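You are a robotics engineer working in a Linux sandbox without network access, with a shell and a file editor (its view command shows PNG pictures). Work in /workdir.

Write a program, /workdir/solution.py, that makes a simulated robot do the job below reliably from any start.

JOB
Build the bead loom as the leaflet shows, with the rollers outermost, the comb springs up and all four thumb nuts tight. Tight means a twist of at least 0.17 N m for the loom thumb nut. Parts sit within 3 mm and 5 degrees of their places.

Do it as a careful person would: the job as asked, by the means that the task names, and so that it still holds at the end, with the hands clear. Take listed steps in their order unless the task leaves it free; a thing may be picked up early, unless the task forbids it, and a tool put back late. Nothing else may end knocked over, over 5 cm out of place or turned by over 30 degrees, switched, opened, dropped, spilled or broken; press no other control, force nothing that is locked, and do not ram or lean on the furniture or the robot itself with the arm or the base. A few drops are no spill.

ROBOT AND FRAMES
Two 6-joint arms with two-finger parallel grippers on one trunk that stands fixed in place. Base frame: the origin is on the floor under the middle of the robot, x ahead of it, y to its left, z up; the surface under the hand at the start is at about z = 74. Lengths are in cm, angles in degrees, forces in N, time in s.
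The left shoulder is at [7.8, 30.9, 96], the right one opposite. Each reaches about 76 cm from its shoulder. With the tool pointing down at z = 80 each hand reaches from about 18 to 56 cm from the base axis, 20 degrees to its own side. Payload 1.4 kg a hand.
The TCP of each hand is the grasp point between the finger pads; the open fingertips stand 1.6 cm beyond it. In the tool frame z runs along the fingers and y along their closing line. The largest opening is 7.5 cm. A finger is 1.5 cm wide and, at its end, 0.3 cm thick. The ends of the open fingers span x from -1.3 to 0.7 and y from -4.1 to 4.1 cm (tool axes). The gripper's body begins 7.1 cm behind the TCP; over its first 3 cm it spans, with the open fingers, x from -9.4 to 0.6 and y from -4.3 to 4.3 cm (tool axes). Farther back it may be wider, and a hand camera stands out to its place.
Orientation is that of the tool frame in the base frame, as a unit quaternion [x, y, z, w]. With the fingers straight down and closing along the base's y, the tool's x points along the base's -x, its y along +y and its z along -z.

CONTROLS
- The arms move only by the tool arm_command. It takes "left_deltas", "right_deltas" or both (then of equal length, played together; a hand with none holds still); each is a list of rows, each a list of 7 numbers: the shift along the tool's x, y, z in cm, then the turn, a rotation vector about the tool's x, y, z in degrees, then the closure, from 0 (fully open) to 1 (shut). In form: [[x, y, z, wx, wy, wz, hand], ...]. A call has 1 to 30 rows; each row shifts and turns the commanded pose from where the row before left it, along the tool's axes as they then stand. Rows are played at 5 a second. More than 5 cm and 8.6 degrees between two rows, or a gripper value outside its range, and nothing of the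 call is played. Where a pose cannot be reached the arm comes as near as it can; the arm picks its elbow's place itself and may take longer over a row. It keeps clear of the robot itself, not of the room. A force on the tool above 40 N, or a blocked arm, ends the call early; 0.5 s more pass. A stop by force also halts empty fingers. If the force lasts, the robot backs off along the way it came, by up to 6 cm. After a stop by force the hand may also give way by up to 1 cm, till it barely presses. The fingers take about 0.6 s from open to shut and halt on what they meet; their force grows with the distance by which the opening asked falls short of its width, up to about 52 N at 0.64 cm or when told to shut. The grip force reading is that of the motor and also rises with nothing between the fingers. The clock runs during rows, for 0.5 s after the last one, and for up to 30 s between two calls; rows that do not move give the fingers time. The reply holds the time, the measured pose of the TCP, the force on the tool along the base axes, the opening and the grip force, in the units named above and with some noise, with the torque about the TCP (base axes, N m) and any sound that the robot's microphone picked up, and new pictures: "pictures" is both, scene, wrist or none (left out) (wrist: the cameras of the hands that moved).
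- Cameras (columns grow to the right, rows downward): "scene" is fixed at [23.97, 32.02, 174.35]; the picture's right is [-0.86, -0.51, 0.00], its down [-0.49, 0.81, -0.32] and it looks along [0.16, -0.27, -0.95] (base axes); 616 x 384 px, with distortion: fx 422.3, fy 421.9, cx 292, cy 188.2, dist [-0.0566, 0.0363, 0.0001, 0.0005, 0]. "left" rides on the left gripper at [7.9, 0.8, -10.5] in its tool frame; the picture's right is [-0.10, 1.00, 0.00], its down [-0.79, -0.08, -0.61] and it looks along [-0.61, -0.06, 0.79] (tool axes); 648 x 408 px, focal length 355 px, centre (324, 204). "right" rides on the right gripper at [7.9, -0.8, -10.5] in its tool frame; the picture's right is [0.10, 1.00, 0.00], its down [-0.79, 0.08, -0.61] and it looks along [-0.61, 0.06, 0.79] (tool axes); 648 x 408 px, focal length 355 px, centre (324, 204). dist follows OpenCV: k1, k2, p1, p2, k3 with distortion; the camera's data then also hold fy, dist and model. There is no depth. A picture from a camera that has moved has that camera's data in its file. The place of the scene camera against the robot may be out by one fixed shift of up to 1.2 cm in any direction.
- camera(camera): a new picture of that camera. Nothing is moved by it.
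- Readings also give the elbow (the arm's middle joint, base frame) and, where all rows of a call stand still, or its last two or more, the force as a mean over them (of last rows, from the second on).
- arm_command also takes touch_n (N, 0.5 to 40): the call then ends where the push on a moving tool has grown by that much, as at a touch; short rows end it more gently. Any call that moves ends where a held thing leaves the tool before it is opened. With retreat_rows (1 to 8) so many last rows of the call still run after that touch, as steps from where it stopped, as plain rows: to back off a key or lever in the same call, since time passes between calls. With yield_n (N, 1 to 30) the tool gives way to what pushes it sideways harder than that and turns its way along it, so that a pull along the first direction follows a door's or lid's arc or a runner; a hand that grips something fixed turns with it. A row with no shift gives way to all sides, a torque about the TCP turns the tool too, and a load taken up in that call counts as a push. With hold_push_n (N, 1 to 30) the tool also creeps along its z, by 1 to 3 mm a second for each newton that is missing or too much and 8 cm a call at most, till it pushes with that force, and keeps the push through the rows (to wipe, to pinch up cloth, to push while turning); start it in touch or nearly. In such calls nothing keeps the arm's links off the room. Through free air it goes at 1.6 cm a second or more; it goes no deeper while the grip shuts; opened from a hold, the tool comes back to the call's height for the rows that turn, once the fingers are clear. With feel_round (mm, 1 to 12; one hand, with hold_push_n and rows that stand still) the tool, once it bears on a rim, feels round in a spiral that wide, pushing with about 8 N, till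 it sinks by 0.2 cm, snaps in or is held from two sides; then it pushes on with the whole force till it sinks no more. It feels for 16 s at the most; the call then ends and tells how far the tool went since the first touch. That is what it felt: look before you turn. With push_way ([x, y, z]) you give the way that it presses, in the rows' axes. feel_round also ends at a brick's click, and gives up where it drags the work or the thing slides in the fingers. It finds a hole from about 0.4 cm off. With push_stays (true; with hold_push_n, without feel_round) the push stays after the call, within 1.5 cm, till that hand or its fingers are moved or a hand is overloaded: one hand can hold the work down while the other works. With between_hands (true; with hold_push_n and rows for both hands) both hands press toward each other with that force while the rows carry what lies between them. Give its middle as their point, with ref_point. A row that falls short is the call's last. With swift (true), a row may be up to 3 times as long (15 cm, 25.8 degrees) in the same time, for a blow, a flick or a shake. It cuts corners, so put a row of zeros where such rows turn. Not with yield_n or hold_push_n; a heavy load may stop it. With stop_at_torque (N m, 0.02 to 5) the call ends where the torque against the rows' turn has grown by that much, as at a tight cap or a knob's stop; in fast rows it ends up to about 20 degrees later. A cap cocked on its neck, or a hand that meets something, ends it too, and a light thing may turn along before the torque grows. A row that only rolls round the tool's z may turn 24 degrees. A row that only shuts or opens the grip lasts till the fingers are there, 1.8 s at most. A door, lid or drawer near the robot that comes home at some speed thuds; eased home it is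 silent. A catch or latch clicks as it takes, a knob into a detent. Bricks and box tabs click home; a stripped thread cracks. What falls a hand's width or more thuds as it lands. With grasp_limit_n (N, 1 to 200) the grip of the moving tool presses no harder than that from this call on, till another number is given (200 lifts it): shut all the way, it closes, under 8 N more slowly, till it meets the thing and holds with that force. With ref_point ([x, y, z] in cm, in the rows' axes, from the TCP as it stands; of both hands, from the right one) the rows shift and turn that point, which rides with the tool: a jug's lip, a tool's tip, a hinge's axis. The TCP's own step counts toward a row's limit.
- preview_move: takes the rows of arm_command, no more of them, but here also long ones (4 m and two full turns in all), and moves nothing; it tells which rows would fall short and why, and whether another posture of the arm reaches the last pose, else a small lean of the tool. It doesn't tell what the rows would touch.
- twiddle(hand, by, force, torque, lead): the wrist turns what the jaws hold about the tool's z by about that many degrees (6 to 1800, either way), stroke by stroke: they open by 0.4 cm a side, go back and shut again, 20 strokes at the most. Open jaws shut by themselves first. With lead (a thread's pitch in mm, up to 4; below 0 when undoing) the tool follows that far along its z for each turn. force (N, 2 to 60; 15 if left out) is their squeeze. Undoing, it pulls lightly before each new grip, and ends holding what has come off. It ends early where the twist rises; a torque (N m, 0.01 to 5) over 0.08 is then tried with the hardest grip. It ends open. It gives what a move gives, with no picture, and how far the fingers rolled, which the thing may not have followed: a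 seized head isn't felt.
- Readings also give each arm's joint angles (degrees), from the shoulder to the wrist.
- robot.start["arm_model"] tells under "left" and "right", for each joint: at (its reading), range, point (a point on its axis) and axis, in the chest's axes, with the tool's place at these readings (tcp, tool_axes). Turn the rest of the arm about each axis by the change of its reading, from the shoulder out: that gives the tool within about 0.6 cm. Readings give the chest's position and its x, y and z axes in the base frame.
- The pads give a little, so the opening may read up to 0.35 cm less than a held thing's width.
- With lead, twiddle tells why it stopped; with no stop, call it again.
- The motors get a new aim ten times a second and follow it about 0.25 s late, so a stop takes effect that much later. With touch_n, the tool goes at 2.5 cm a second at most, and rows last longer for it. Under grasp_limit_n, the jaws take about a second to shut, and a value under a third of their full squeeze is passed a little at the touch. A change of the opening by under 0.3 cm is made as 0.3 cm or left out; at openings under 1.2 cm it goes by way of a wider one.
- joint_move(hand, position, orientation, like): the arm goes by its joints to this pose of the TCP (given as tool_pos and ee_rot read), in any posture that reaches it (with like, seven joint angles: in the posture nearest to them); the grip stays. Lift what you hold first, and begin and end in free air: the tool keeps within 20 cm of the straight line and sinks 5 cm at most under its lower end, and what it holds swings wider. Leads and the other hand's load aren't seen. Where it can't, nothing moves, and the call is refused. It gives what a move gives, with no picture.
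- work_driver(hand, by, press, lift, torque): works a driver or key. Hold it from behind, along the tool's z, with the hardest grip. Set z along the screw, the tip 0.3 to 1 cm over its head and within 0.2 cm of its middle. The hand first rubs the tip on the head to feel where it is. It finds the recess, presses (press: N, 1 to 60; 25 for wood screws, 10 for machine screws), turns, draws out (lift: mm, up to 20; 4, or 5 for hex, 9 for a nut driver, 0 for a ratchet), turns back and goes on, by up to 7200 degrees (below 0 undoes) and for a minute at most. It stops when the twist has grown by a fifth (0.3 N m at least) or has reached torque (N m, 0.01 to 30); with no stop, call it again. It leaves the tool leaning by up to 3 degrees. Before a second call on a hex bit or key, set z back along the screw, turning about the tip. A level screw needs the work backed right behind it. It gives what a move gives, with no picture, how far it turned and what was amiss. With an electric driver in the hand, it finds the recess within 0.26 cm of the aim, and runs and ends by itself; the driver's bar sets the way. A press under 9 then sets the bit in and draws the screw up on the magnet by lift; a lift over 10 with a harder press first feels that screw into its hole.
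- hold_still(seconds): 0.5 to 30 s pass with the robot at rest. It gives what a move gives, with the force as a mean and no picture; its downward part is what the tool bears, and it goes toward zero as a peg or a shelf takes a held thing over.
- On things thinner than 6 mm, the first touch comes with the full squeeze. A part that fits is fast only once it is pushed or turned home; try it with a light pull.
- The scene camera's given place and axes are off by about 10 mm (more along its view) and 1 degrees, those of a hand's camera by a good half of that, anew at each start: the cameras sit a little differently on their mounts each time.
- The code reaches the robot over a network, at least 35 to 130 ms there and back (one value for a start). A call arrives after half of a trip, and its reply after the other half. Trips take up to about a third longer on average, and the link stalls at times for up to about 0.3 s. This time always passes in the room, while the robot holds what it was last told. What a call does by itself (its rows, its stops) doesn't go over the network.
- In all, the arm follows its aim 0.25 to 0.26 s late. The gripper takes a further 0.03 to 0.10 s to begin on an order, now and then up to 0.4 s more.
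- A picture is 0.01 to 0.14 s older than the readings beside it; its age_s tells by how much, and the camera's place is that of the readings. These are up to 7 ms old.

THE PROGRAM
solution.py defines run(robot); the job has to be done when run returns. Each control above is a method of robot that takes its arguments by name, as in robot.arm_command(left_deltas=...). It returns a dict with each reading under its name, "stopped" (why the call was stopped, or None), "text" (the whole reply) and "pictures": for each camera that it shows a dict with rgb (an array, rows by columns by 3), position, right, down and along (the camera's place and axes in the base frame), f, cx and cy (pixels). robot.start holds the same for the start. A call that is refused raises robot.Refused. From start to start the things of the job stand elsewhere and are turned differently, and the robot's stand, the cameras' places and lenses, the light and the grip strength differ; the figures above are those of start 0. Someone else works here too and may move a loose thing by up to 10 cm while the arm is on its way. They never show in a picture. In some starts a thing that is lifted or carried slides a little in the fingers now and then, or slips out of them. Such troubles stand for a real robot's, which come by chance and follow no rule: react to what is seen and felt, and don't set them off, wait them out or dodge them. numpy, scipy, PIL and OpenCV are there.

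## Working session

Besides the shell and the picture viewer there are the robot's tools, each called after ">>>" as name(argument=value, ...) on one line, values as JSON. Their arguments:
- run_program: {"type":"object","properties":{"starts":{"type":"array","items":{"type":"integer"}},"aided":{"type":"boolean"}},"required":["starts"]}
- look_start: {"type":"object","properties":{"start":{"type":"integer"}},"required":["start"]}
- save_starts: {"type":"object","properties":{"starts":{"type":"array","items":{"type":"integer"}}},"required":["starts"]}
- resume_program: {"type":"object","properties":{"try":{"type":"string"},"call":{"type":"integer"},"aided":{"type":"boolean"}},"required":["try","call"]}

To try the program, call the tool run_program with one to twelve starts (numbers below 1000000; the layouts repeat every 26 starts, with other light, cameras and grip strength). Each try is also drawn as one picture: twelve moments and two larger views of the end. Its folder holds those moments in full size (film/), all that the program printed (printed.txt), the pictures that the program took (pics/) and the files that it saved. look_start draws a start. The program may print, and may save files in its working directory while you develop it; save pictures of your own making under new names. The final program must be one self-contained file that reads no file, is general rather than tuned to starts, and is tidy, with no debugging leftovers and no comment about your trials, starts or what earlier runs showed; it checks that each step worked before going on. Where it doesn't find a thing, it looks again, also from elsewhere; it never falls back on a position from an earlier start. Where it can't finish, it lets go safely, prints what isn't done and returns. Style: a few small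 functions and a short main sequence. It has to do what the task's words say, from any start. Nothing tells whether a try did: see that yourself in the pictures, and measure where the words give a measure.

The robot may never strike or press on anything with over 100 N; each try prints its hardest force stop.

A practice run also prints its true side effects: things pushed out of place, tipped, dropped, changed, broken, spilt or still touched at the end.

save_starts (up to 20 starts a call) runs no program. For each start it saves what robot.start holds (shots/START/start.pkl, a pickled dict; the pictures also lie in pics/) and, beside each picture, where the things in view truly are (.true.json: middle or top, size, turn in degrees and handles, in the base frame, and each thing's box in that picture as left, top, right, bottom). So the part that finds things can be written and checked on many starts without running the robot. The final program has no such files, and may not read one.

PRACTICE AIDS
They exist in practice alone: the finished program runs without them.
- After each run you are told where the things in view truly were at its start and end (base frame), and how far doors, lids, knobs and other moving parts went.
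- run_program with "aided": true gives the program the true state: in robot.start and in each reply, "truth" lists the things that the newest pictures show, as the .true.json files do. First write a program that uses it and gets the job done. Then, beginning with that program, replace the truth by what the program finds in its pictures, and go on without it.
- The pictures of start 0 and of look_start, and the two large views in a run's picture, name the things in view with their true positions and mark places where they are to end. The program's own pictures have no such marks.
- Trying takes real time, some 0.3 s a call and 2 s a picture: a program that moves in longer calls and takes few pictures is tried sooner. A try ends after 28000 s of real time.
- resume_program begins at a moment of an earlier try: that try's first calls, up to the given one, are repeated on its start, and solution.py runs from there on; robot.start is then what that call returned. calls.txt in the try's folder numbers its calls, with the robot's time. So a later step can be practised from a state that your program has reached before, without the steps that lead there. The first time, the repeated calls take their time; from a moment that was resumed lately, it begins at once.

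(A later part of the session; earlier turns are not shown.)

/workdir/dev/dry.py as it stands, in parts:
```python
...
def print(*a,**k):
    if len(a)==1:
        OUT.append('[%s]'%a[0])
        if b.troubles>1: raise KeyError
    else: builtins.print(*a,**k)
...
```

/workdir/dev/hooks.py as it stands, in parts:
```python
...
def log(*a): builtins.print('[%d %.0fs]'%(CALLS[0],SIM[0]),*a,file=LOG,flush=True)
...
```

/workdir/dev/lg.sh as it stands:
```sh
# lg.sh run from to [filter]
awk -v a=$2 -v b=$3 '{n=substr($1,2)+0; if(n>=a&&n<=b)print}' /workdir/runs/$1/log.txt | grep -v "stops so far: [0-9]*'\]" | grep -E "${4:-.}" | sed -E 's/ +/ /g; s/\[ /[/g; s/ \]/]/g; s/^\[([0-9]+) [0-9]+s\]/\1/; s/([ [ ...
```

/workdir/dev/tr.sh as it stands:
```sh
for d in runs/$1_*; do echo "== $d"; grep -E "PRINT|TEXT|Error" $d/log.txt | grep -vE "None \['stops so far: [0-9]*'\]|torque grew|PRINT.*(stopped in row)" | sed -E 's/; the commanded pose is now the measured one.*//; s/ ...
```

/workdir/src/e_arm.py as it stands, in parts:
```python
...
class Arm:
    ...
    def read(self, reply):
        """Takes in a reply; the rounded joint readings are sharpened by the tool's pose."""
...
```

```bash
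cd /workdir; N=12 W=130 bash dev/tr.sh 032; python3 dev/tw.py 032; cat dev/tw.py
```

```text
== runs/032_start100
194 cheek: the cheek is not where it was
562 cap: the cap does not sit right
1353 The loom is built.
== runs/032_start101
387 roller: the fingers do not get round the roller
690 cap: the cap is not where it was
1331 The loom is built.
== runs/032_start76
556 cap: the cap is not where it was
1336 The loom is built.
== runs/032_start77
1113 thumb nut: the fingers do not get round the thumb nut
1410 The loom is built.
== runs/032_start80
440 roller: the fingers missed the roller
450 roller: the roller is not where it was
930  stopped in row 7 (right hand): the held thing left the tool
1214  stopped in row 10 (left hand): the held thing left the tool
1361 The loom is built.
== runs/032_start82
1020 thumb nut: the fingers missed the thumb nut
1243 thumb nut: the fingers missed the thumb nut
1347 thumb nut: the fingers missed the thumb nut
1722 The loom is built.
== runs/032_start88
1276 The loom is built.
== runs/032_start89
855 thumb nut: the fingers missed the thumb nut
940 thumb nut: the fingers missed the thumb nut
1138  stopped in row 11 (right hand): the held thing left the tool
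1469 The loom is built.
== runs/032_start91
528 cap: the cap is not where it was
1197 The loom is built.
== runs/032_start92
355  stopped in row 9 (right hand): the held thing left the tool
741 thumb nut: the thumb nut is not where it was
1327 The loom is built.
== runs/032_start96
639 cap: the fingers do not get round the cap
649 cap: the way is out of reach
1343 The loom is built.
== runs/032_start99
466 roller: the roller does not sit right
601 comb bar: the comb bar does not sit right
861 comb bar: the comb bar does not sit right
1074 thumb nut: something is in the way
1595 The loom is built.
00 16 03 06 06! +28 +33 +40 h 0.06
00 11 06 02! +04 +05 +05 07 06 05 05 04 02 07 02 -8! +22 +32 +37 h 0.09
00 12 02 07 02! +04 +08 +05 07 06 09 04 05 09 -6! +27 +27 +28 +28 +37 +41 h 0.06
00 10 06 05 18 +15 +19 +22 +27 +32 +34 h 0.07
01 16 04 03 06! +18 +22 +31 +35 +42 h 0.04
01 10 03 07 12 +12 +18 +14 +20 +25 +34 +36 h 0.06
01 10 08 06 20 +18 +23 +21 +25 +30 +39 +43 h 0.07
01 10 05 07 13 +13 +15 +17 +21 +26 +31 +32 h 0.09
76 13 04 08 -1! +20 +20 +26 +28 +31 +35 h 0.06
76 10 04 03 13 +15 +18 +21 +24 +30 +35 +40 h -0.02
76 15 05 08 00! +07 +06 +06 05 05 03 -2! +18 +29 +32 +39 h 0.08
76 10 06 07 21 +20 +22 +24 +24 +28 +36 +38 h 0.06
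77 18 07 08 03! +27 +30 +34 +38 h 0.09
77 11 04 06 06! +33 +28 +39 h 0.11
77 10 04 04 16 +09 +12 +19 +20 +24 +27 +32 +36 h -0.01
77 11 05 03 13 +12 +14 +14 -2! +23 +35 +29 +37 h 0.08
80 11 02 07 21 +26 +32 +34 h 0.01
80 10 06 10 20 +21 +20 +22 +26 +29 +33 +37 h 0.11
80 11 05 04 13 +07 +07 +14 -2!LOST +24 +37 +34 h 0.02
80 11 07 09 06! +21 +34 +36 h 0.08
82 11 00 06 06! +07 +09 +04 05! +20 +29 +29 +34 +39 h 0.02
82 1 -2! +21 +31 +33 +35 h 0.03
82 10 07 06 15 +18 +16 +21 +26 +26 +36 +36 h 0.1
82 10 03 04 17 +20 +17 +20 +27 +32 +33 h 0.08
88 19 05 10 03!LOST +24 +30 +32 +36 h 0.11
88 10 02 04 00! +22 +19 +23 +25 +34 +38 h 0.13
88 11 03 09 -3! +18 +32 +33 h 0.02
88 10 05 06 18 +15 +17 +24 +25 +32 +35 h 0.07
89 4 06 09 -4! +27 +29 +31 +36 +38 h 0.02
89 11 04 10 02!LOST +30 +38 +37 h 0.11
89 10 04 05 -2! +22 +22 +29 +33 +31 h 0.03
89 11 07 06 25 +25 +33 +32 h 0.15
91 15 07 02 10! +03 +04 +04 02 06 06 04! +15 +31 +38 +37 h 0.04
91 10 07 04 13 +19 +14 +21 +26 +27 +38 +36 h 0.06
91 10 04 05 18 +14 +19 +23 +26 +27 +31 +36 h -0.05
91 10 05 06 20 +22 +28 +26 +29 +35 +38 h 0.04
92 10 06 04 16 +19 +20 +27 +22 +28 +33 +40 h 0.06
92 14 06 06 16 +16 +19 +26 +32 +38 h 0.05
92 11 06 08 22 +21 +35 +38 h 0.04
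92 11 03 09 20 +27 +37 +36 h 0.04
96 17 01 10 01! +04 +06 +09 06 -6! +18 +30 +34 +38 h 0.04
96 11 07 11 -3! +19 +31 +37 +37 h 0.08
96 10 07 06 17 +19 +21 +29 +33 +34 h -0.03
96 10 05 06 17 +18 +24 +24 +28 +34 +37 h 0.07
99 10 06 08 15 +15 +17 +17 +26 +30 +34 +38 h 0.02
99 10 06 07 21 +23 +22 +27 +29 +31 +40 h 0.03
99 10 05 07 21 +24 +27 +25 +32 +35 h 0.06
99 10 05 05 15 +12 +13 +19 +23 +24 +27 +36 +37 h 0.08
import glob,sys,re
for d in sorted(glob.glob('/workdir/runs/%s_*'%sys.argv[1])):
    seq=[]
    for l in open(d+'/log.txt'):
        if 'TIGHTEN' in l: seq=[]
        m=re.search(r'SCREW stop (\S+) of (\d+) went \[(.*?)\] T \[(.*?)\].*gap (\S+)',l)
        if m:
            t=float(m[4].split()[2]); w=m[3].split(); big=int(m[2])>20
            seq.append(('%s%02d%s'%('' if big else '+',round(t*100),'!' if m[1]=='nan' else '')+('LOST' if float(m[5])<1 else ''),big))
        m=re.search(r' NUT \[(.*?)\] truth',l)
        if m: h=m[1].split()[2]
        if 'CHECKPOINT tight' in l:
            n=sum(b for s,b in seq); first=[i for i,(s,b) in enumerate(seq) if not b][0]
            print(d[-2:],n,' '.join(s for s,b in seq[max(0,first-3):]),'h',h)
```

View /workdir/runs/032_start82/film.png

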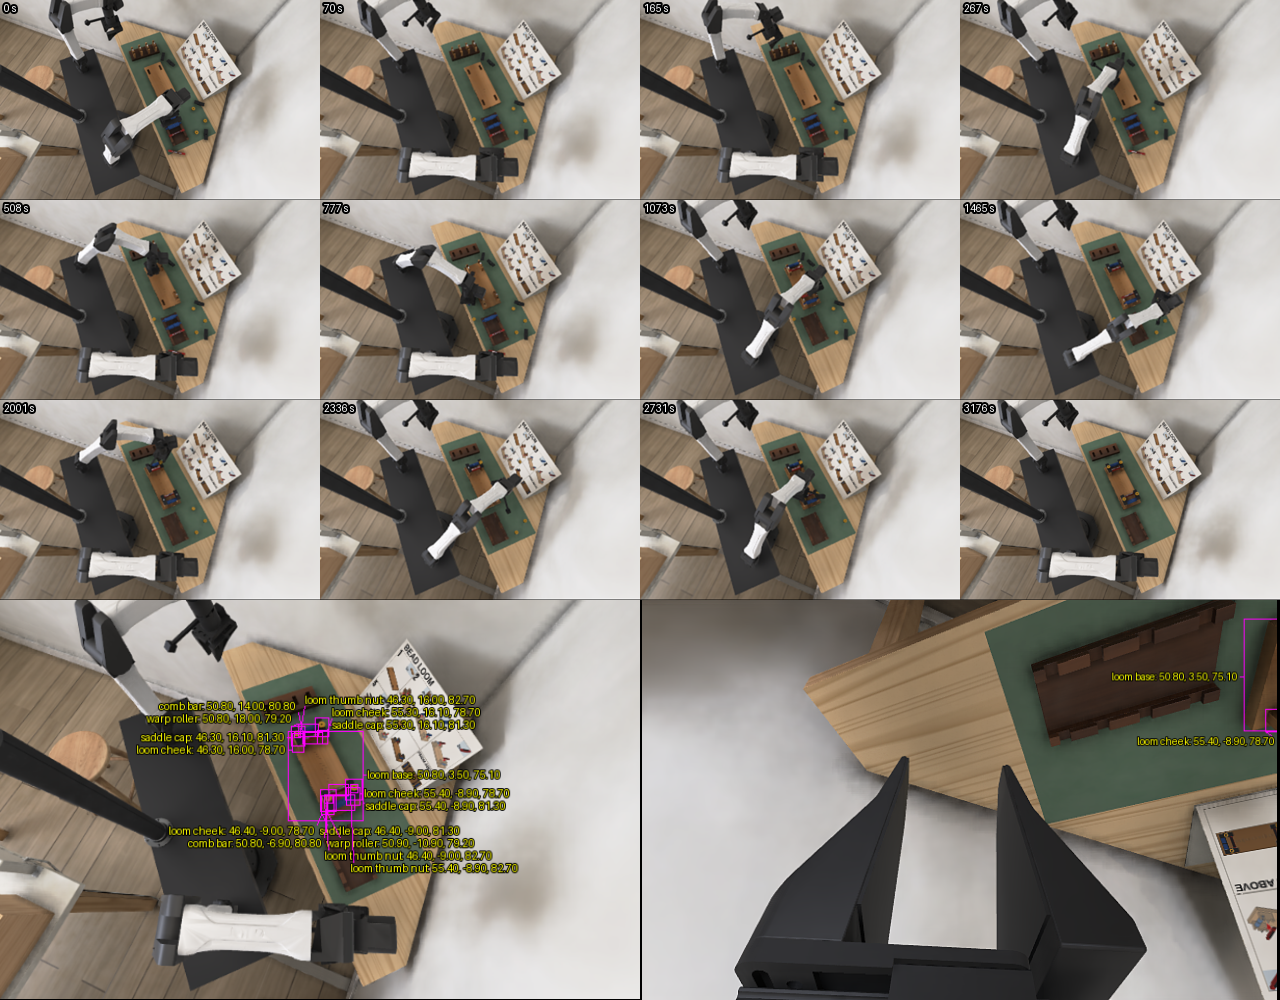

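```bash
cd /workdir && W=170 bash dev/lg.sh 032_start82 1008 1021 | tail -14; echo; W=170 bash dev/lg.sh 032_start82 1232 1244 | tail -12; echo;  W=170 bash dev/lg.sh 032_start82 1338 1348 | tail -10; echo; W=170 bash dev/lg.sh 032_start89 845 856 | tail -10; echo; W=170 bash dev/lg.sh 032_start89 930 941 | tail -10
```

```text
1009 settle in 4 miss [-.5 .13 -.64 .72 1.5 -.02]
1011 SCREW stop .06 of 150 went [.28 -.02 -.15 .57 .02 -149.94] T [.06 -.03 .06] F [-4.6 1.5 1.4] gap 2.24 grip 24.3 lag [.38 1.91 -.18 1.36 -.82 -.82]
1015 v211 FRAME n34 e0.97 c1.00 at [50.85 2.55 74.06] d [.05 .07 .06] [.06 .05 -.17]
1015 v211 NUT n93 e0.92 c0.94 at [55.58 14.94 83.16] d [.05 -.04 .07] [.09 .28 -.01]
1015 NUT [.06 -.04 .51 .15 .33] truth []
1019 settle in 4 miss [-.19 .16 -.46 .05 .83 .19]
1020 TROUBLE in tighten the fingers missed the thumb nut
1020 PRINT thumb nut: the fingers missed the thumb nut
1020 CHECKPOINT trouble real 2090 cpu 125
1020 RECOVER

1232 v245 NUT n96 e0.95 c0.91 at [55.06 -10.25 83.04] d [.01 -.01 -.] [.08 -.24 .01]
1232 NUT [-.01 -. .39 .03 -.37] truth []
1233 settle in 1 miss [-.03 -.05 -.08 -.27 .24 .3]
1235 SCREW stop .06 of 120 went [-.06 .03 -.11 -.06 .27 -119.6] T [-.05 . .06] F [-3.2 -2.5 2.2] gap 2.24 grip 24.2 lag [.39 2.72 -1.34 2.11 -.58 -1.13]
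1238 v246 FRAME n161 e0.99 c0.99 at [50.82 2.2 73.94] d [.06 -.12 -.06] [-.09 -.19 -.14]
1238 v246 NUT n95 e0.94 c0.92 at [55.09 -10.39 82.99] d [.03 -.03 -.05] [.06 -.25 -.01]
1238 NUT [-. -.01 .34 -.02 -.44] truth []
1242 settle in 4 miss [-.88 -.16 -.88 -.32 1.5 .13]
1243 TROUBLE in tighten the fingers missed the thumb nut
1243 PRINT thumb nut: the fingers missed the thumb nut
1243 CHECKPOINT trouble real 2618 cpu 136
1243 RECOVER

1338 TEXT arm_command stopped in row 9 (right hand): the torque grew by the amount asked; the commanded pose is now the measured one ['stopped in row 9 (right hand): the 
1339 SCREW stop nan of 120 went [.24 .05 -.04 -1.48 -1.01 -88.02] T [-.07 .02 .22] F [.5 -.4 1.4] gap 2.3 grip 23.5 lag [-.04 -.24 -.47 .52 -.64 -2.74]
1342 v261 FRAME n168 e0.98 c0.96 at [50.74 2.33 73.93] d [.01 .01 -.07] [-.13 -.19 -.09]
1342 v261 NUT n71 e0.93 c0.97 at [55.03 -10.24 82.62] d [.03 -.02 -.01] [.16 -.07 .01]
1342 NUT [. -. -.03 .04 -.26] truth []
1346 settle in 4 miss [-.22 -.17 -.63 .05 -.45 -.21]
1347 TROUBLE in tighten the fingers missed the thumb nut
1347 PRINT thumb nut: the fingers missed the thumb nut
1347 CHECKPOINT trouble real 2933 cpu 139
1347 RECOVER

846 SCREW stop .07 of 135 went [.19 .21 -.11 .27 .51 -134.44] T [-.03 .02 .07] F [-3.6 -2.2 1.8] gap 2.27 grip 22.3 lag [.43 1.99 -.21 1.65 -1.12 -1.29]
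850 v182 FRAME n145 e0.95 c0.90 at [47.68 5.26 73.95] d [.05 -.01 -.05] [.03 -.2 -.23]
850 v182 NUT n89 e0.85 c0.98 at [52.39 -7.16 82.93] d [-.01 -.02 -.04] [.29 .11 .02]
850 NUT [-.04 -.02 .28 .32 -.1] truth []
854 settle in 4 miss [-.6 -.47 -.96 -1.09 1.92 -.16]
855 TROUBLE in tighten the fingers missed the thumb nut
855 PRINT thumb nut: the fingers missed the thumb nut
855 CHECKPOINT trouble real 1792 cpu 102
855 RECOVER

931 SCREW stop .03 of 135 went [.01 .03 -.17 -.24 .38 -134.93] T [-.01 -.02 .03] F [-4.2 -3.2 2.3] gap 2.27 grip 20.9 lag [.46 2.06 -.4 1.13 -.8 -.86]
935 v194 FRAME n203 e0.87 c0.95 at [47.6 5.3 73.97] d [.04 -.04 -.03] [.06 -.18 -.07]
935 v194 NUT n78 e0.92 c0.99 at [52.35 -7.12 82.71] d [.02 -.01 -.04] [.04 .18 .02]
935 NUT [-.01 -.02 .06 .1 -.] truth []
939 settle in 4 miss [-.71 -.39 -.97 -.84 1.99 .13]
940 TROUBLE in tighten the fingers missed the thumb nut
940 PRINT thumb nut: the fingers missed the thumb nut
940 CHECKPOINT trouble real 1966 cpu 107
940 RECOVER
```

```bash
cd /workdir && cat dev/pp.py | head -30; python3 dev/pp.py 032_start82 1235 1243; echo; python3 dev/pp.py 032_start89 847 855; echo;  python3 dev/pp.py 032_start89 932 940
```

```text
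import pickle,sys,numpy as np
np.set_printoptions(precision=1,suppress=True,linewidth=200)
P=pickle.load(open('/workdir/runs/%s/plays.pkl'%sys.argv[1],'rb'))
for p in P:
    if int(sys.argv[2])<=p[0]<=int(sys.argv[3]):
        r=p[9]; n=p[1]; print(p[0],p[8],len(p[4]),'t%.1f'%p[6],'cmd',p[4][-1],'mot',p[5],'tcp',r[n+'_tool_pos'],'F',p[7],'gap',r[n+'_finger_gap'],(r['stopped'] or '')[:20])
        if len(sys.argv)>4: print(p[4])
1235 screw 11 t2205.4 cmd [ 28.4  60.8  47.1  61.9 -25.7 -62.5] mot [ 28.   58.1  48.5  59.8 -25.1 -61.3] tcp [54.68, -8.15, 84.79] F [-3.2, -2.5, 2.2] gap 2.24 
1236 set_gap 4 t2207.0 cmd [ 28.   57.7  48.3  59.1 -24.4 -60.7] mot [ 28.   58.   48.4  59.8 -25.  -61.2] tcp [54.76, -8.14, 84.94] F [-1.2, -1.0, -0.9] gap 3.95 
1237 follow 18 t2211.2 cmd [18.8 58.7 50.9 57.  25.3 62. ] mot [18.7 57.5 49.6 58.3 25.1 61.2] tcp [55.5, -9.48, 84.87] F [-0.8, 0.2, 0.1] gap 3.95 
1238 rest 2 t2212.2 cmd [18.7 57.1 49.4 57.8 25.6 61.6] mot [18.7 57.4 49.6 58.2 25.1 61.3] tcp [55.57, -9.47, 84.98] F [-2.1, -0.3, -0.3] gap 3.95 
1239 pulse 2 t2213.4 cmd [18.9 57.1 49.4 57.8 25.7 62. ] mot [18.8 57.5 47.6 58.7 25.2 62. ] tcp [56.15, -9.11, 85.87] F [-2.9, -1.4, -1.0] gap 3.95 
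1240 sink 4 t2214.8 cmd [18.9 60.4 47.4 58.2 25.7 62.5] mot [18.7 58.4 46.3 59.  25.2 62. ] tcp [56.45, -9.11, 85.7] F [-4.6, -2.1, 2.4] gap 3.95 
1241 sink 4 t2216.2 cmd [18.8 61.2 46.1 58.5 25.7 62.4] mot [18.8 58.6 46.  59.2 25.2 62. ] tcp [56.46, -9.09, 85.68] F [-5.2, -2.8, 3.6] gap 3.95 
1242 sink 4 t2217.7 cmd [18.9 61.3 45.8 58.7 25.7 62.4] mot [18.8 58.6 45.9 59.2 25.2 62. ] tcp [56.44, -9.06, 85.68] F [-5.3, -2.1, 4.2] gap 3.95 
1243 set_gap 4 t2220.5 cmd [18.8 58.2 45.7 58.7 25.7 62.4] mot [18.7 58.5 45.8 59.1 25.5 62.1] tcp [56.61, -9.04, 85.95] F [-2.0, -0.4, -1.1] gap 0.0 

847 set_gap 4 t1487.4 cmd [ 31.   55.5  51.8  60.3 -18.3 -67.3] mot [ 30.9  55.8  51.9  61.  -18.9 -67.8] tcp [51.6, -4.53, 84.81] F [-0.3, 0.1, 0.9] gap 3.87 
848 follow 19 t1491.8 cmd [27.4 59.9 47.3 64.6 17.9 67.5] mot [27.2 58.1 47.9 65.2 17.8 67.6] tcp [51.45, -5.32, 84.52] F [1.1, 0.1, 0.8] gap 3.87 
850 rest 2 t1493.7 cmd [27.1 57.6 47.7 64.6 18.4 68.3] mot [27.  58.  48.  65.1 17.9 67.7] tcp [51.57, -5.43, 84.62] F [-3.2, -0.8, -0.7] gap 3.87 
851 pulse 2 t1495.1 cmd [27.  57.6 47.5 64.4 18.5 68.4] mot [27.1 57.9 45.3 65.1 17.9 68.2] tcp [52.58, -4.82, 85.95] F [4.7, 1.8, 6.2] gap 3.87 
852 sink 4 t1496.5 cmd [27.2 61.  45.1 64.6 18.4 68.6] mot [27.1 57.9 45.7 64.9 18.  68.1] tcp [52.49, -4.76, 85.76] F [-4.5, -2.6, 4.3] gap 3.87 
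853 sink 4 t1498.1 cmd [27.2 60.7 45.5 64.3 18.5 68.5] mot [27.1 58.2 45.2 64.9 18.  68.2] tcp [52.65, -4.75, 85.8] F [-2.1, -0.7, 3.4] gap 3.87 
854 sink 4 t1499.5 cmd [27.1 61.  45.  64.4 18.5 68.6] mot [27.1 58.2 45.2 64.9 18.  68.2] tcp [52.64, -4.73, 85.78] F [-2.0, -0.8, 4.5] gap 3.87 
855 set_gap 4 t1502.6 cmd [27.2 57.8 45.  64.4 18.5 68.6] mot [27.1 57.6 45.8 64.7 18.1 68.1] tcp [52.52, -4.75, 86.0] F [2.5, 1.1, 0.5] gap 0.0 

932 set_gap 4 t1653.5 cmd [ 32.7  58.8  45.7  66.6 -23.  -77.9] mot [ 32.6  59.2  45.7  67.3 -23.7 -78.4] tcp [51.57, -4.08, 84.81] F [-0.5, 0.1, -0.4] gap 3.85 
933 follow 19 t1657.9 cmd [26.3 55.  57.5 55.2 20.5 60. ] mot [26.1 53.6 57.7 56.1 20.2 60.2] tcp [51.26, -5.45, 84.12] F [0.9, -0.7, 0.7] gap 3.85 
935 rest 2 t1659.8 cmd [26.1 53.2 57.5 55.4 20.8 60.8] mot [26.  53.5 57.8 55.9 20.2 60.3] tcp [51.35, -5.51, 84.18] F [-3.1, -0.9, -1.7] gap 3.85 
936 pulse 2 t1661.8 cmd [26.  53.  57.3 55.2 20.8 61. ] mot [26.1 53.  55.4 55.6 20.5 60.7] tcp [52.5, -4.77, 85.85] F [1.2, -0.5, 1.1] gap 3.85 
937 sink 4 t1663.2 cmd [26.2 56.2 55.2 55.1 21.  61.1] mot [26.1 53.3 55.4 55.4 20.5 60.7] tcp [52.49, -4.76, 85.59] F [-2.9, -1.8, 3.5] gap 3.87 
938 sink 4 t1664.8 cmd [26.1 56.1 55.2 54.9 21.  61.1] mot [26.  53.4 55.3 55.5 20.5 60.7] tcp [52.53, -4.78, 85.6] F [-1.2, -0.9, 5.2] gap 3.87 
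939 sink 4 t1666.3 cmd [26.1 56.2 55.1 55.  21.  61.1] mot [26.  53.5 55.1 55.6 20.5 60.7] tcp [52.58, -4.84, 85.59] F [-3.6, -1.9, 4.7] gap 3.87 
940 set_gap 4 t1669.3 cmd [26.  53.  54.9 55.1 21.  61.1] mot [26.1 53.3 54.8 56.1 20.6 60.7] tcp [52.47, -4.73, 85.84] F [0.3, -0.2, -0.3] gap 0.0 
```

```bash
cd /workdir && W=150 bash dev/lg.sh 032_start99 440 480 | grep -v "settle in" | tail -42
```

```text
444 v124 FRAME n142 e0.85 c1.00 at [39.85 5.64 73.96] d [.09 -.15 -.04] [-.13 .18 -.01]
446 v125 ROLLER n92 e0.72 c0.97 at [39.81 -8.8 82.8] d [. . -.] [. .01 .01]
446 v125 ROLLER n93 e0.70 c0.96 at [39.81 -8.79 82.79] d [.01 .01 -.01] [. -.05 .05]
446 v125 ROLLER n92 e0.74 c0.96 at [39.83 -8.79 82.74] d [.03 .01 -.07] [-. -.59 -.08]
446 v125 ROLLER n94 e0.73 c0.96 at [39.85 -8.77 82.7] d [.05 .03 -.1] [.02 -.91 -.04]
446 v125 FRAME n141 e0.86 c1.00 at [39.92 5.58 73.91] d [.08 -.06 -.09] [-.14 .2 -.13]
452 v126 ROLLER n93 e0.73 c0.96 at [39.82 -8.76 82.48] d [. . .] [. -.02 .04]
452 v126 ROLLER n92 e0.73 c0.96 at [39.83 -8.76 82.47] d [. .01 -.] [. -.06 .08]
452 v126 ROLLER n92 e0.76 c0.96 at [39.84 -8.75 82.43] d [.02 .01 -.04] [. -.47 .04]
452 v126 ROLLER n92 e0.77 c0.96 at [39.88 -8.73 82.37] d [.05 .03 -.11] [.02 -1.01 .01]
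452 v126 FRAME n139 e0.85 c1.00 at [39.86 5.66 73.92] d [-.06 .07 -.08] [-.16 .16 .1]
452 LOWER off [.12 .07 3.36] [-. -.18 .05]
452 rest h 3.36 xy [.12 .07] [-. -.18 .05] F [-.5 -.2 -.9]
453 sink h 2.63 xy [-.09 -.11] [-.56 .74 -.04] F [-.4 -.9 .1]
454 press h 1.95 xy [-.1 -.02] [-.18 .16 .19] F [-.3 . .4]
455 press h 1.44 xy [-.07 -.11] [-.17 .1 .1] F [.2 .3 .6]
456 press h .79 xy [-.04 -.12] [-.25 .25 .08] F [.7 .2 .6]
457 press h .26 xy [-.11 -.05] [-.19 .1 .11] F [.1 . 3.4]
458 press h .23 xy [-.08 -.11] [-.18 .17 .03] F [-.2 .9 4.3]
459 press h -.01 xy [-.13 -.08] [-.06 .13 .07] F [.2 .1 11.8]
460 press h -.01 xy [-.12 -.09] [-.07 .14 .05] F [. .4 11.2]
462 v127 ROLLER n95 e0.43 c0.81 at [39.62 -8.8 79.21] d [.02 .01 .] [. .09 -.02]
462 v127 ROLLER n95 e0.67 c0.82 at [39.66 -8.79 79.13] d [.06 .01 -.08] [. .38 -.01]
462 v127 ROLLER n95 e0.68 c0.82 at [39.61 -8.8 79.24] d [.01 . .04] [.02 1.57 .12]
462 v127 ROLLER n95 e0.68 c0.82 at [39.6 -8.8 79.26] d [. . .05] [.02 1.69 .13]
462 v127 FRAME n166 e0.87 c1.00 at [39.76 5.71 73.88] d [-.1 .05 -.12] [-.2 .18 .1]
462 rest h .16 xy [-.03 -.03] [.02 1.54 .17] F [-1. .2 .]
462 LET_GO
466 v128 FRAME n437 e0.92 c0.98 at [39.74 5.73 74.07] d [-.03 .02 .07] [-.12 .23 -.09]
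466 v128 ROLLER n72 e0.67 c0.94 at [39.61 -8.77 79.37] d [.02 -.02 .11] [.06 .63 .39]
466 v128 ROLLER n79 e0.89 c0.93 at [39.46 -9.02 79.7] d [-.13 -.27 .45] [.68 -.01 -.35]
466 TROUBLE in put the roller does not sit right
466 PRINT roller: the roller does not sit right
466 CHECKPOINT trouble real 1133 cpu 115
466 RECOVER
472 v129 FRAME n446 e0.90 c0.98 at [39.78 5.75 74.08] d [.04 .02 .08] [.02 .29 -.05]
472 PLAN_NEXT
472 plan roller left seat 1 cost .4 w 2.4 pick [39.38 -8.85 80.58] [.12 -.18 -.98] put z [.13 -. -.99]
472 TAKE
476 v130 ROLLER n88 e0.61 c0.90 at [39.52 -8.76 79.67] d [.03 .24 -.03] [.02 .04 .11]
476 v130 ROLLER n72 e0.96 c0.96 at [39.63 -8.81 79.18] d [.15 .2 -.52] [.19 1.32 -.02]
478 v131 ROLLER n74 e0.96 c0.95 at [39.7 -8.75 79.16] d [.06 .06 -.01] [.01 -.02 .23]
```

```bash
cd /workdir && W=150 bash dev/lg.sh 032_start99 585 603 | grep -v "settle in" | tail -22; echo;  W=150 bash dev/lg.sh 032_start99 845 863 | grep -v "settle in" | tail -20; echo; W=150 bash dev/lg.sh 032_start100 546 564 | grep -v "settle in" | tail -22
```

```text
588 v159 FRAME n144 e0.84 c1.00 at [39.85 5.71 73.97] d [.05 -.02 -.03] [-.05 .11 -.07]
588 LOWER off [.13 .03 1.] [.2 .04 .08]
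588 rest h 1.00 xy [.13 .03] [.2 .04 .08] F [-.1 -1. -.3]
589 sink h .41 xy [-.05 -.08] [-.24 .71 .09] F [-1.3 -.8 .3]
590 bear h .26 xy [-.13 -.09] [-.33 .91 .23] F [-2.6 -.3 .9]
591 press h -.03 xy [-.18 .1] [-.16 .59 .45] F [2.6 .9 6.5]
592 press h -.04 xy [-.19 .1] [-.16 .64 .44] F [2.1 1.6 6.9]
593 press h -.11 xy [-.18 .06] [-.21 .56 .43] F [2.3 1.2 13.8]
595 v160 COMB n102 e0.85 c1.00 at [39.65 -4.83 80.13] d [.01 . -.] [-.03 .03 .01]
595 v160 FRAME n139 e0.91 c1.00 at [39.77 5.7 73.93] d [-.07 -. -.07] [.12 .12 .15]
595 rest h .07 xy [-.05 -.02] [-.36 .65 .02] F [-2. -1.1 -.4]
595 LET_GO
599 v161 FRAME n363 e0.91 c0.99 at [39.78 5.65 74.06] d [.01 -.06 .06] [-.12 .34 -.32]
599 v161 COMB n83 e0.66 c0.99 at [39.67 -4.82 80.3] d [-.01 .02 .07] [.33 .16 .09]
599 v161 COMB n79 e0.67 c0.99 at [39.68 -4.73 80.16] d [. .11 -.07] [.8 .55 .33]
601 v162 FRAME n311 e0.89 c0.99 at [39.68 5.79 74.1] d [-.1 .14 .1] [-.1 .15 .19]
601 v162 COMB n115 e0.70 c1.00 at [39.58 -4.69 80.34] d [-.01 .01 .07] [.22 .1 .21]
601 v162 COMB n99 e0.80 c1.00 at [39.6 -4.43 80.09] d [.01 .27 -.18] [.4 .39 .65]
601 TROUBLE in put the comb bar does not sit right
601 PRINT comb bar: the comb bar does not sit right
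601 CHECKPOINT trouble real 1421 cpu 141
601 RECOVER

853 v208 COMB n92 e0.76 c0.98 at [39.99 -4.79 80.48] d [-.01 .01 .] [-.03 -.03 .12]
853 v208 COMB n93 e0.74 c0.98 at [39.94 -4.78 80.46] d [-.05 .02 -.03] [-.09 -.07 .21]
853 v208 COMB n93 e0.88 c0.97 at [40.01 -4.8 80.58] d [.01 -. .09] [-.15 -2.13 -.05]
853 v208 COMB n92 e0.87 c0.97 at [40.02 -4.8 80.56] d [.03 -. .08] [-.3 -2.28 -.08]
853 v208 FRAME n150 e0.89 c0.98 at [39.88 5.7 73.96] d [-.06 -.06 -.04] [-.04 .25 .25]
853 rest h .34 xy [.13 .01] [-.26 -.64 .09] F [-1. -.9 -.6]
853 LET_GO
857 v209 FRAME n343 e0.90 c0.97 at [39.68 5.8 74.04] d [-.2 .09 .04] [-.22 .31 -.01]
857 v209 COMB n87 e0.56 c1.00 at [39.62 -4.65 80.64] d [. .03 .4] [.48 -.98 .91]
857 v209 COMB n81 e0.68 c0.99 at [39.8 -4.63 80.65] d [.19 .05 .42] [2.14 -2.89 .42]
859 v210 FRAME n287 e0.88 c0.99 at [39.73 5.87 74.06] d [.04 .07 .06] [-.08 .21 -.06]
859 v210 COMB n115 e0.54 c0.97 at [39.65 -4.61 80.6] d [.01 .02 .37] [. -1.31 1.39]
859 v210 COMB n113 e0.66 c1.00 at [39.95 -4.52 80.54] d [.31 .11 .31] [1.42 -2.62 1.21]
861 v211 FRAME n296 e0.89 c1.00 at [39.83 5.74 74.07] d [.1 -.12 .07] [-.09 .31 -.06]
861 v211 COMB n123 e0.76 c0.97 at [39.76 -4.73 80.85] d [.02 .01 .62] [.2 -1.29 -.19]
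861 v211 COMB n120 e0.78 c0.90 at [39.74 -4.71 80.71] d [. .03 .48] [1.26 -8.02 .12]
861 TROUBLE in put the comb bar does not sit right
861 PRINT comb bar: the comb bar does not sit right
861 CHECKPOINT trouble real 1957 cpu 173
861 RECOVER

551 v139 FRAME n97 e0.91 c0.99 at [47.17 8.84 74.04] d [.05 .05 .04] [-.07 .21 .01]
551 LOWER off [.05 -.05 2.08] [-.01 -.4 .02]
551 rest h 2.08 xy [.05 -.05] [-.01 -.4 .02] F [-.8 .7 -.4]
552 sink h 1.18 xy [-.16 .03] [.59 .29 -.06] F [-1.1 1.1 .2]
553 press h .71 xy [-.24 .04] [.65 .25 .] F [-.5 . 5.4]
554 press h .69 xy [-.03 .09] [.61 -.15 -.01] F [.3 -.7 7.7]
555 press h .54 xy [-.15 -.07] [.61 -.14 -.46] F [-.1 -.9 14.8]
556 press h .50 xy [-.08 -.] [.65 -.23 -.43] F [.6 -.8 14.8]
558 v140 CAP n94 e0.47 c0.69 at [52.02 -3.48 81.88] d [. -. .01] [-.02 . .01]
558 v140 CAP n94 e0.49 c0.69 at [52.02 -3.48 81.91] d [.01 -. .03] [-.03 -.04 .]
558 v140 CAP n94 e0.49 c0.69 at [52.03 -3.48 81.9] d [.02 -. .03] [-.04 -.46 -.01]
558 v140 CAP n86 e0.57 c0.74 at [52.67 -3.47 81.75] d [.65 .01 -.13] [-3. 3.14 .92]
558 v140 FRAME n101 e0.90 c0.92 at [47.2 8.94 74.05] d [.03 .1 .05] [-.01 .23 .26]
558 rest h .56 xy [.73 .01] [-2.59 2.67 .5] F [-.6 -1.4 2.]
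558 LET_GO
562 v141 FRAME n121 e0.94 c0.91 at [47.15 8.84 74.07] d [-.04 -.1 .07] [.02 .14 -.11]
562 v141 CAP n82 e0.27 c0.87 at [51.88 -3.59 81.73] d [.01 -. .53] [-.03 .13 .17]
562 v141 CAP n75 e0.95 c0.97 at [52.06 -3.76 81.63] d [.19 -.17 .43] [1.28 1.28 16.9]
562 TROUBLE in put the cap does not sit right
562 PRINT cap: the cap does not sit right
562 CHECKPOINT trouble real 1313 cpu 93
562 RECOVER
```

```bash
cd /workdir && W=190 bash dev/lg.sh 032_start92 345 372 | head -32; echo; W=150 bash dev/lg.sh 032_start80 420 462 | head -40
```

```text
347 v86 ROLLER n128 e0.98 c0.97 at [53.76 -36.13 75.16] d [-.02 -.19 -.03] [.06 .52 .2]
349 v87 ROLLER n126 e0.92 c0.97 at [53.79 -36.09 75.18] d [.02 .04 .01] [.01 .12 .11]
352 settle in 3 miss [-.21 -.09 -.6 .16 .36 -.16]
353 settle in 0 miss [.05 .05 -.12 .05 -.11 -.03]
355 TEXT arm_command stopped in row 9 (right hand): the held thing left the tool; the commanded pose is now the measured one ['stopped in row 9 (right hand): the held thing left the tool; th
356 TROUBLE in take stopped in row 9 (right hand): the held thing left the tool; the commanded pose is now the measured one
356 PRINT roller: stopped in row 9 (right hand): the held thing left the tool; the commanded pose is now the measured one
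356 CHECKPOINT trouble real 808 cpu 72
356 RECOVER
361 v88 FRAME n452 e0.92 c0.98 at [48.05 7.23 74.05] d [.05 .05 .05] [.07 .12 .06]
363 v89 patch ROLLER 2321 n131 e0.80 c0.98 [53.81 -36.02 75.19 5.64 89.95 -5.63]
363 v89 patch ROLLER 2321 n131 e0.76 c0.96 [53.02 -35.94 75.96 5.61 89.8 -5.62]
365 v90 patch ROLLER 3098 n131 e0.89 c0.99 [53.93 -36.05 75.19 -123.58 7.39 123.91]
365 v90 patch ROLLER 3098 n131 e0.66 c0.97 [53.55 -36.31 75.94 -123.51 7.8 123.57]
365 PLAN_NEXT
365 PLAN_REGRIP
365 plan roller right seat None cost 5.3 w 2.4 pick [51.38 -35.74 76.21] [.25 -.03 -.97] put z [.14 .22 -.97]
365 TAKE
368 v91 ROLLER n128 e0.93 c0.98 at [53.92 -36.11 75.18] d [-. -.06 -.01] [.05 .47 -.39]
370 v92 ROLLER n126 e0.94 c0.98 at [53.91 -36.08 75.19] d [-.02 .03 .01] [.03 .22 -.07]
371 settle in 1 miss [-.06 .03 -.52 -.28 .66 .01]

420 press h .15 xy [-.02 -.13] [.08 .21 -.19] F [-.2 .8 .6]
421 press h .06 xy [. -.16] [.06 .21 -.21] F [-.3 -.1 2.9]
422 press h -.06 xy [-.08 -.02] [.01 .22 .03] F [1.3 -.7 10.5]
424 v118 ROLLER n95 e0.76 c0.90 at [39.3 -15.84 79.18] d [.01 . -.] [-. .12 .07]
424 v118 ROLLER n94 e0.80 c0.91 at [39.32 -15.84 79.14] d [.04 .01 -.04] [-. .31 .23]
424 v118 ROLLER n94 e0.74 c0.91 at [39.28 -15.84 79.22] d [-.01 . .04] [.01 1.12 .2]
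424 v118 ROLLER n94 e0.79 c0.91 at [39.28 -15.84 79.22] d [-.01 . .04] [.01 1.13 .28]
424 v118 FRAME n175 e0.83 c0.98 at [39.32 -1.34 73.96] d [.06 -.08 -.04] [-.1 .15 -.22]
424 rest h .01 xy [.04 -.01] [. .36 .23] F [-2. . -.1]
424 LET_GO
428 v119 FRAME n510 e0.95 c0.98 at [39.21 -1.31 73.95] d [-.11 .03 -.05] [-.16 .21 -.]
428 v119 ROLLER n79 e0.96 c0.97 at [39.17 -15.81 79.22] d [. -.01 .08] [.03 .85 .41]
428 CHECKPOINT put real 995 cpu 88
428 PLAN_NEXT
428 plan roller right seat 1 cost 1.9 w 2.4 pick [52.75 -40.99 76.32] [.22 .02 -.98] put z [.13 .34 -.93]
428 TAKE
431 v120 ROLLER n117 e0.96 c0.99 at [52.95 -41.13 75.17] d [-.05 -.16 -.02] [-.4 .23 -.2]
433 v121 ROLLER n115 e0.88 c0.99 at [52.9 -41.15 75.22] d [-.05 -.02 .05] [-.01 .01 .09]
434 settle in 1 miss [-.12 -.06 -.29 -.18 .3 .]
439 settle in 4 miss [-.01 .13 .01 -.12 .11 .03]
440 TROUBLE in take the fingers missed the roller
440 PRINT roller: the fingers missed the roller
440 CHECKPOINT trouble real 1012 cpu 90
440 RECOVER
446 v122 FRAME n424 e0.91 c1.00 at [39.2 -1.24 74.06] d [-. .07 .06] [-.03 .07 .15]
446 PLAN_NEXT
446 plan roller right seat 1 cost 2.6 w 2.4 pick [52.82 -40.91 76.34] [.07 -.21 -.98] put z [.13 .34 -.93]
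446 TAKE
450 v123 ROLLER n111 e0.01 c0.00 at [53.02 -41.18 75.22] d [.12 -.04 .] [-. . .82]
450 v123 ROLLER n109 e0.04 c0.00 at [52.97 -41. 75.15] d [.07 .14 -.08] [.11 -.06 .15]
450 TROUBLE in take the roller is not where it was
450 PRINT roller: the roller is not where it was
450 CHECKPOINT trouble real 1031 cpu 92
450 RECOVER
457 v124 FRAME n435 e0.90 c0.99 at [39.27 -1.3 74.04] d [.06 -.06 .04] [.02 .06 -.08]
459 v125 patch ROLLER 1694 n92 e0.90 c0.97 [59.22 -38.63 75.2 29.37 86.46 -29.38]
459 v125 patch ROLLER 1694 n98 e0.84 c0.96 [58.65 -38.65 75.94 -106.06 35.46 106.01]
461 v126 patch ROLLER 2115 n92 e0.91 c0.98 [59.2 -38.56 75.19 -106. 35.47 106.04]
461 v126 patch ROLLER 2115 n95 e0.92 c0.97 [58.62 -38.72 75.93 -106.11 35.32 106.15]
461 PLAN_NEXT
```

```bash
cd /workdir && python3 - <<'E'
import glob,re,numpy as np
first=[];n=[]
for f in glob.glob('runs/032_*/log.txt')+glob.glob('runs/025_*/log.txt'):
    L=open(f).read().split('LET_GO')[1:]
    for seg in L:
        seg=re.split('CHECKPOINT|PLAN_NEXT',seg)[0]
        p=re.findall(r'proof (\S+)',seg)
        if p: first.append(float(p[0])); n.append(len(p))
print(len(first),np.percentile(first,[0,2,5,10,50]),np.bincount(n))
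E
awk 'length>120' src/*.py | wc -l; awk 'length>130' src/*.py | wc -l; python3 -m black --version; sed -n '/^def seat_error/,/^def twist_home/p;/^def seat_under/,/^# ---/p' src/h_skills.py
```

```text
96 [0.04   0.049  0.0575 0.065  0.1   ] [ 0 90  6]
51
13
def seat_error(bench, part, seat):
    """How far, as shift and turn, the part is from that seat, as seen from the side."""
    for yaw in (0, 40, -40, 70, -70):
        view = bench.view_from(bench.working, spot(bench.base @ part.kind.seats[seat]), yaw, 22, 0, 25)
        if view:
            goal = part.pose = bench.locate_loom(view) @ part.kind.seats[seat]
            if bench.locate_part(view, part, *ON_LOOM).edges > 0.7 and part.proof > 0.05:
                return untwist(inv(goal) @ part.pose)
    bench.forget(part)
    raise Trouble(f"the {part.kind.name} is not in its place")


def check_seat(bench, part, seat):
    """Checks by the camera that a part sits right in that seat, and notes it as fitted."""
    part.proof = 0.0 if part.kind is CHEEKS else np.inf
    error = seat_error(bench, part, seat)
    if np.greater([norm(error[:2]), abs(error[Z]), norm(error[3:])], part.kind.slack).any():
        raise Trouble(f"the {part.kind.name} does not sit right")
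    part.seat, part.pose, bench.troubles = seat, bench.base @ part.kind.seats[seat], 0


def put(bench, transfer):
    """Fits the held part in its seat."""
    insert(bench, transfer.arm, inv(bench.base) @ transfer.goal)
    let_go(transfer.arm)
    check_seat(bench, transfer.part, transfer.seat)


def twist_home(arm, point):
def seat_under(bench, kind, pose):
    """The free seat into which a part in that pose has found its way, if any. A nut on its stud may have caught."""
    for seat in bench.free_seats(kind):
        miss = spot(pose) - spot(bench.base @ kind.seats[seat])
        if norm(miss[:2]) < kind.slack[0] + 0.15 and miss[Z] < max(kind.entries[-1] - 0.25, kind.slack[1]):
            return seat
    return None


def recover(bench):
    """After trouble: leaves the working hand empty and up, and finds again what has gone astray."""
    arm = bench.working
    part = arm.load
    arm.resync()
    if part is None:
        arm.ease_grip()
    elif (seat := seat_under(bench, part.kind, arm.tool @ part.held)) is not None:
        let_go(arm)
        check_seat(bench, part, seat)
    elif arm.gap < part.width - 0.6:
        part.pose, arm.load = arm.tool @ part.held, None
        bench.forget(part)
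    arm.rise()
    if arm.load is None:
        arm.set_gap(OPEN)
    bench.find_loom()
    if arm.load:
        set_down(bench, arm, plan_set_down(bench, arm))
    for nut in bench.slack_nuts():
        seat_error(bench, nut, nut.seat)


def fit_one(bench, kind):
    """Moves a loose part to its seat, or to where it can be held better."""
    if bench.lost_at is not None or not bench.loose(kind):
        bench.survey()
        bench.troubles += 3 * (not bench.loose(kind))
        for part in bench.loose(kind):
            if (seat := seat_under(bench, kind, part.pose)) is not None:
                return check_seat(bench, part, seat)
    transfer = plan_next(bench, kind)
    take(bench, transfer)
    if transfer.seat is None:
        set_down(bench, transfer.arm, transfer.goal)
    else:
        put(bench, transfer)


def fit_all(bench, kind):
    """Fits every part of a kind; whatever goes wrong is cleared up and planned anew. True if all are in."""
    troubled = False
    for arm in bench.arms:
        arm.setbacks.clear()
    for _ in range(40):
        if bench.troubles > MOST_TROUBLES:
            break
        try:
            if troubled:
                recover(bench)
            troubled = False
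            if bench.slack_nuts():
                tighten(bench, bench.slack_nuts()[0])
            elif bench.free_seats(kind):
                fit_one(bench, kind)
            else:
                return True
        except (Trouble, bench.robot.Refused) as trouble:
            print(f"{kind.name}: {trouble}")
            bench.working.setbacks.append(bench.working.tool)
            troubled, bench.troubles = True, bench.troubles + 1
    return False
# ---------------------------------------------------------------- the job
python3.13: No module named black
```

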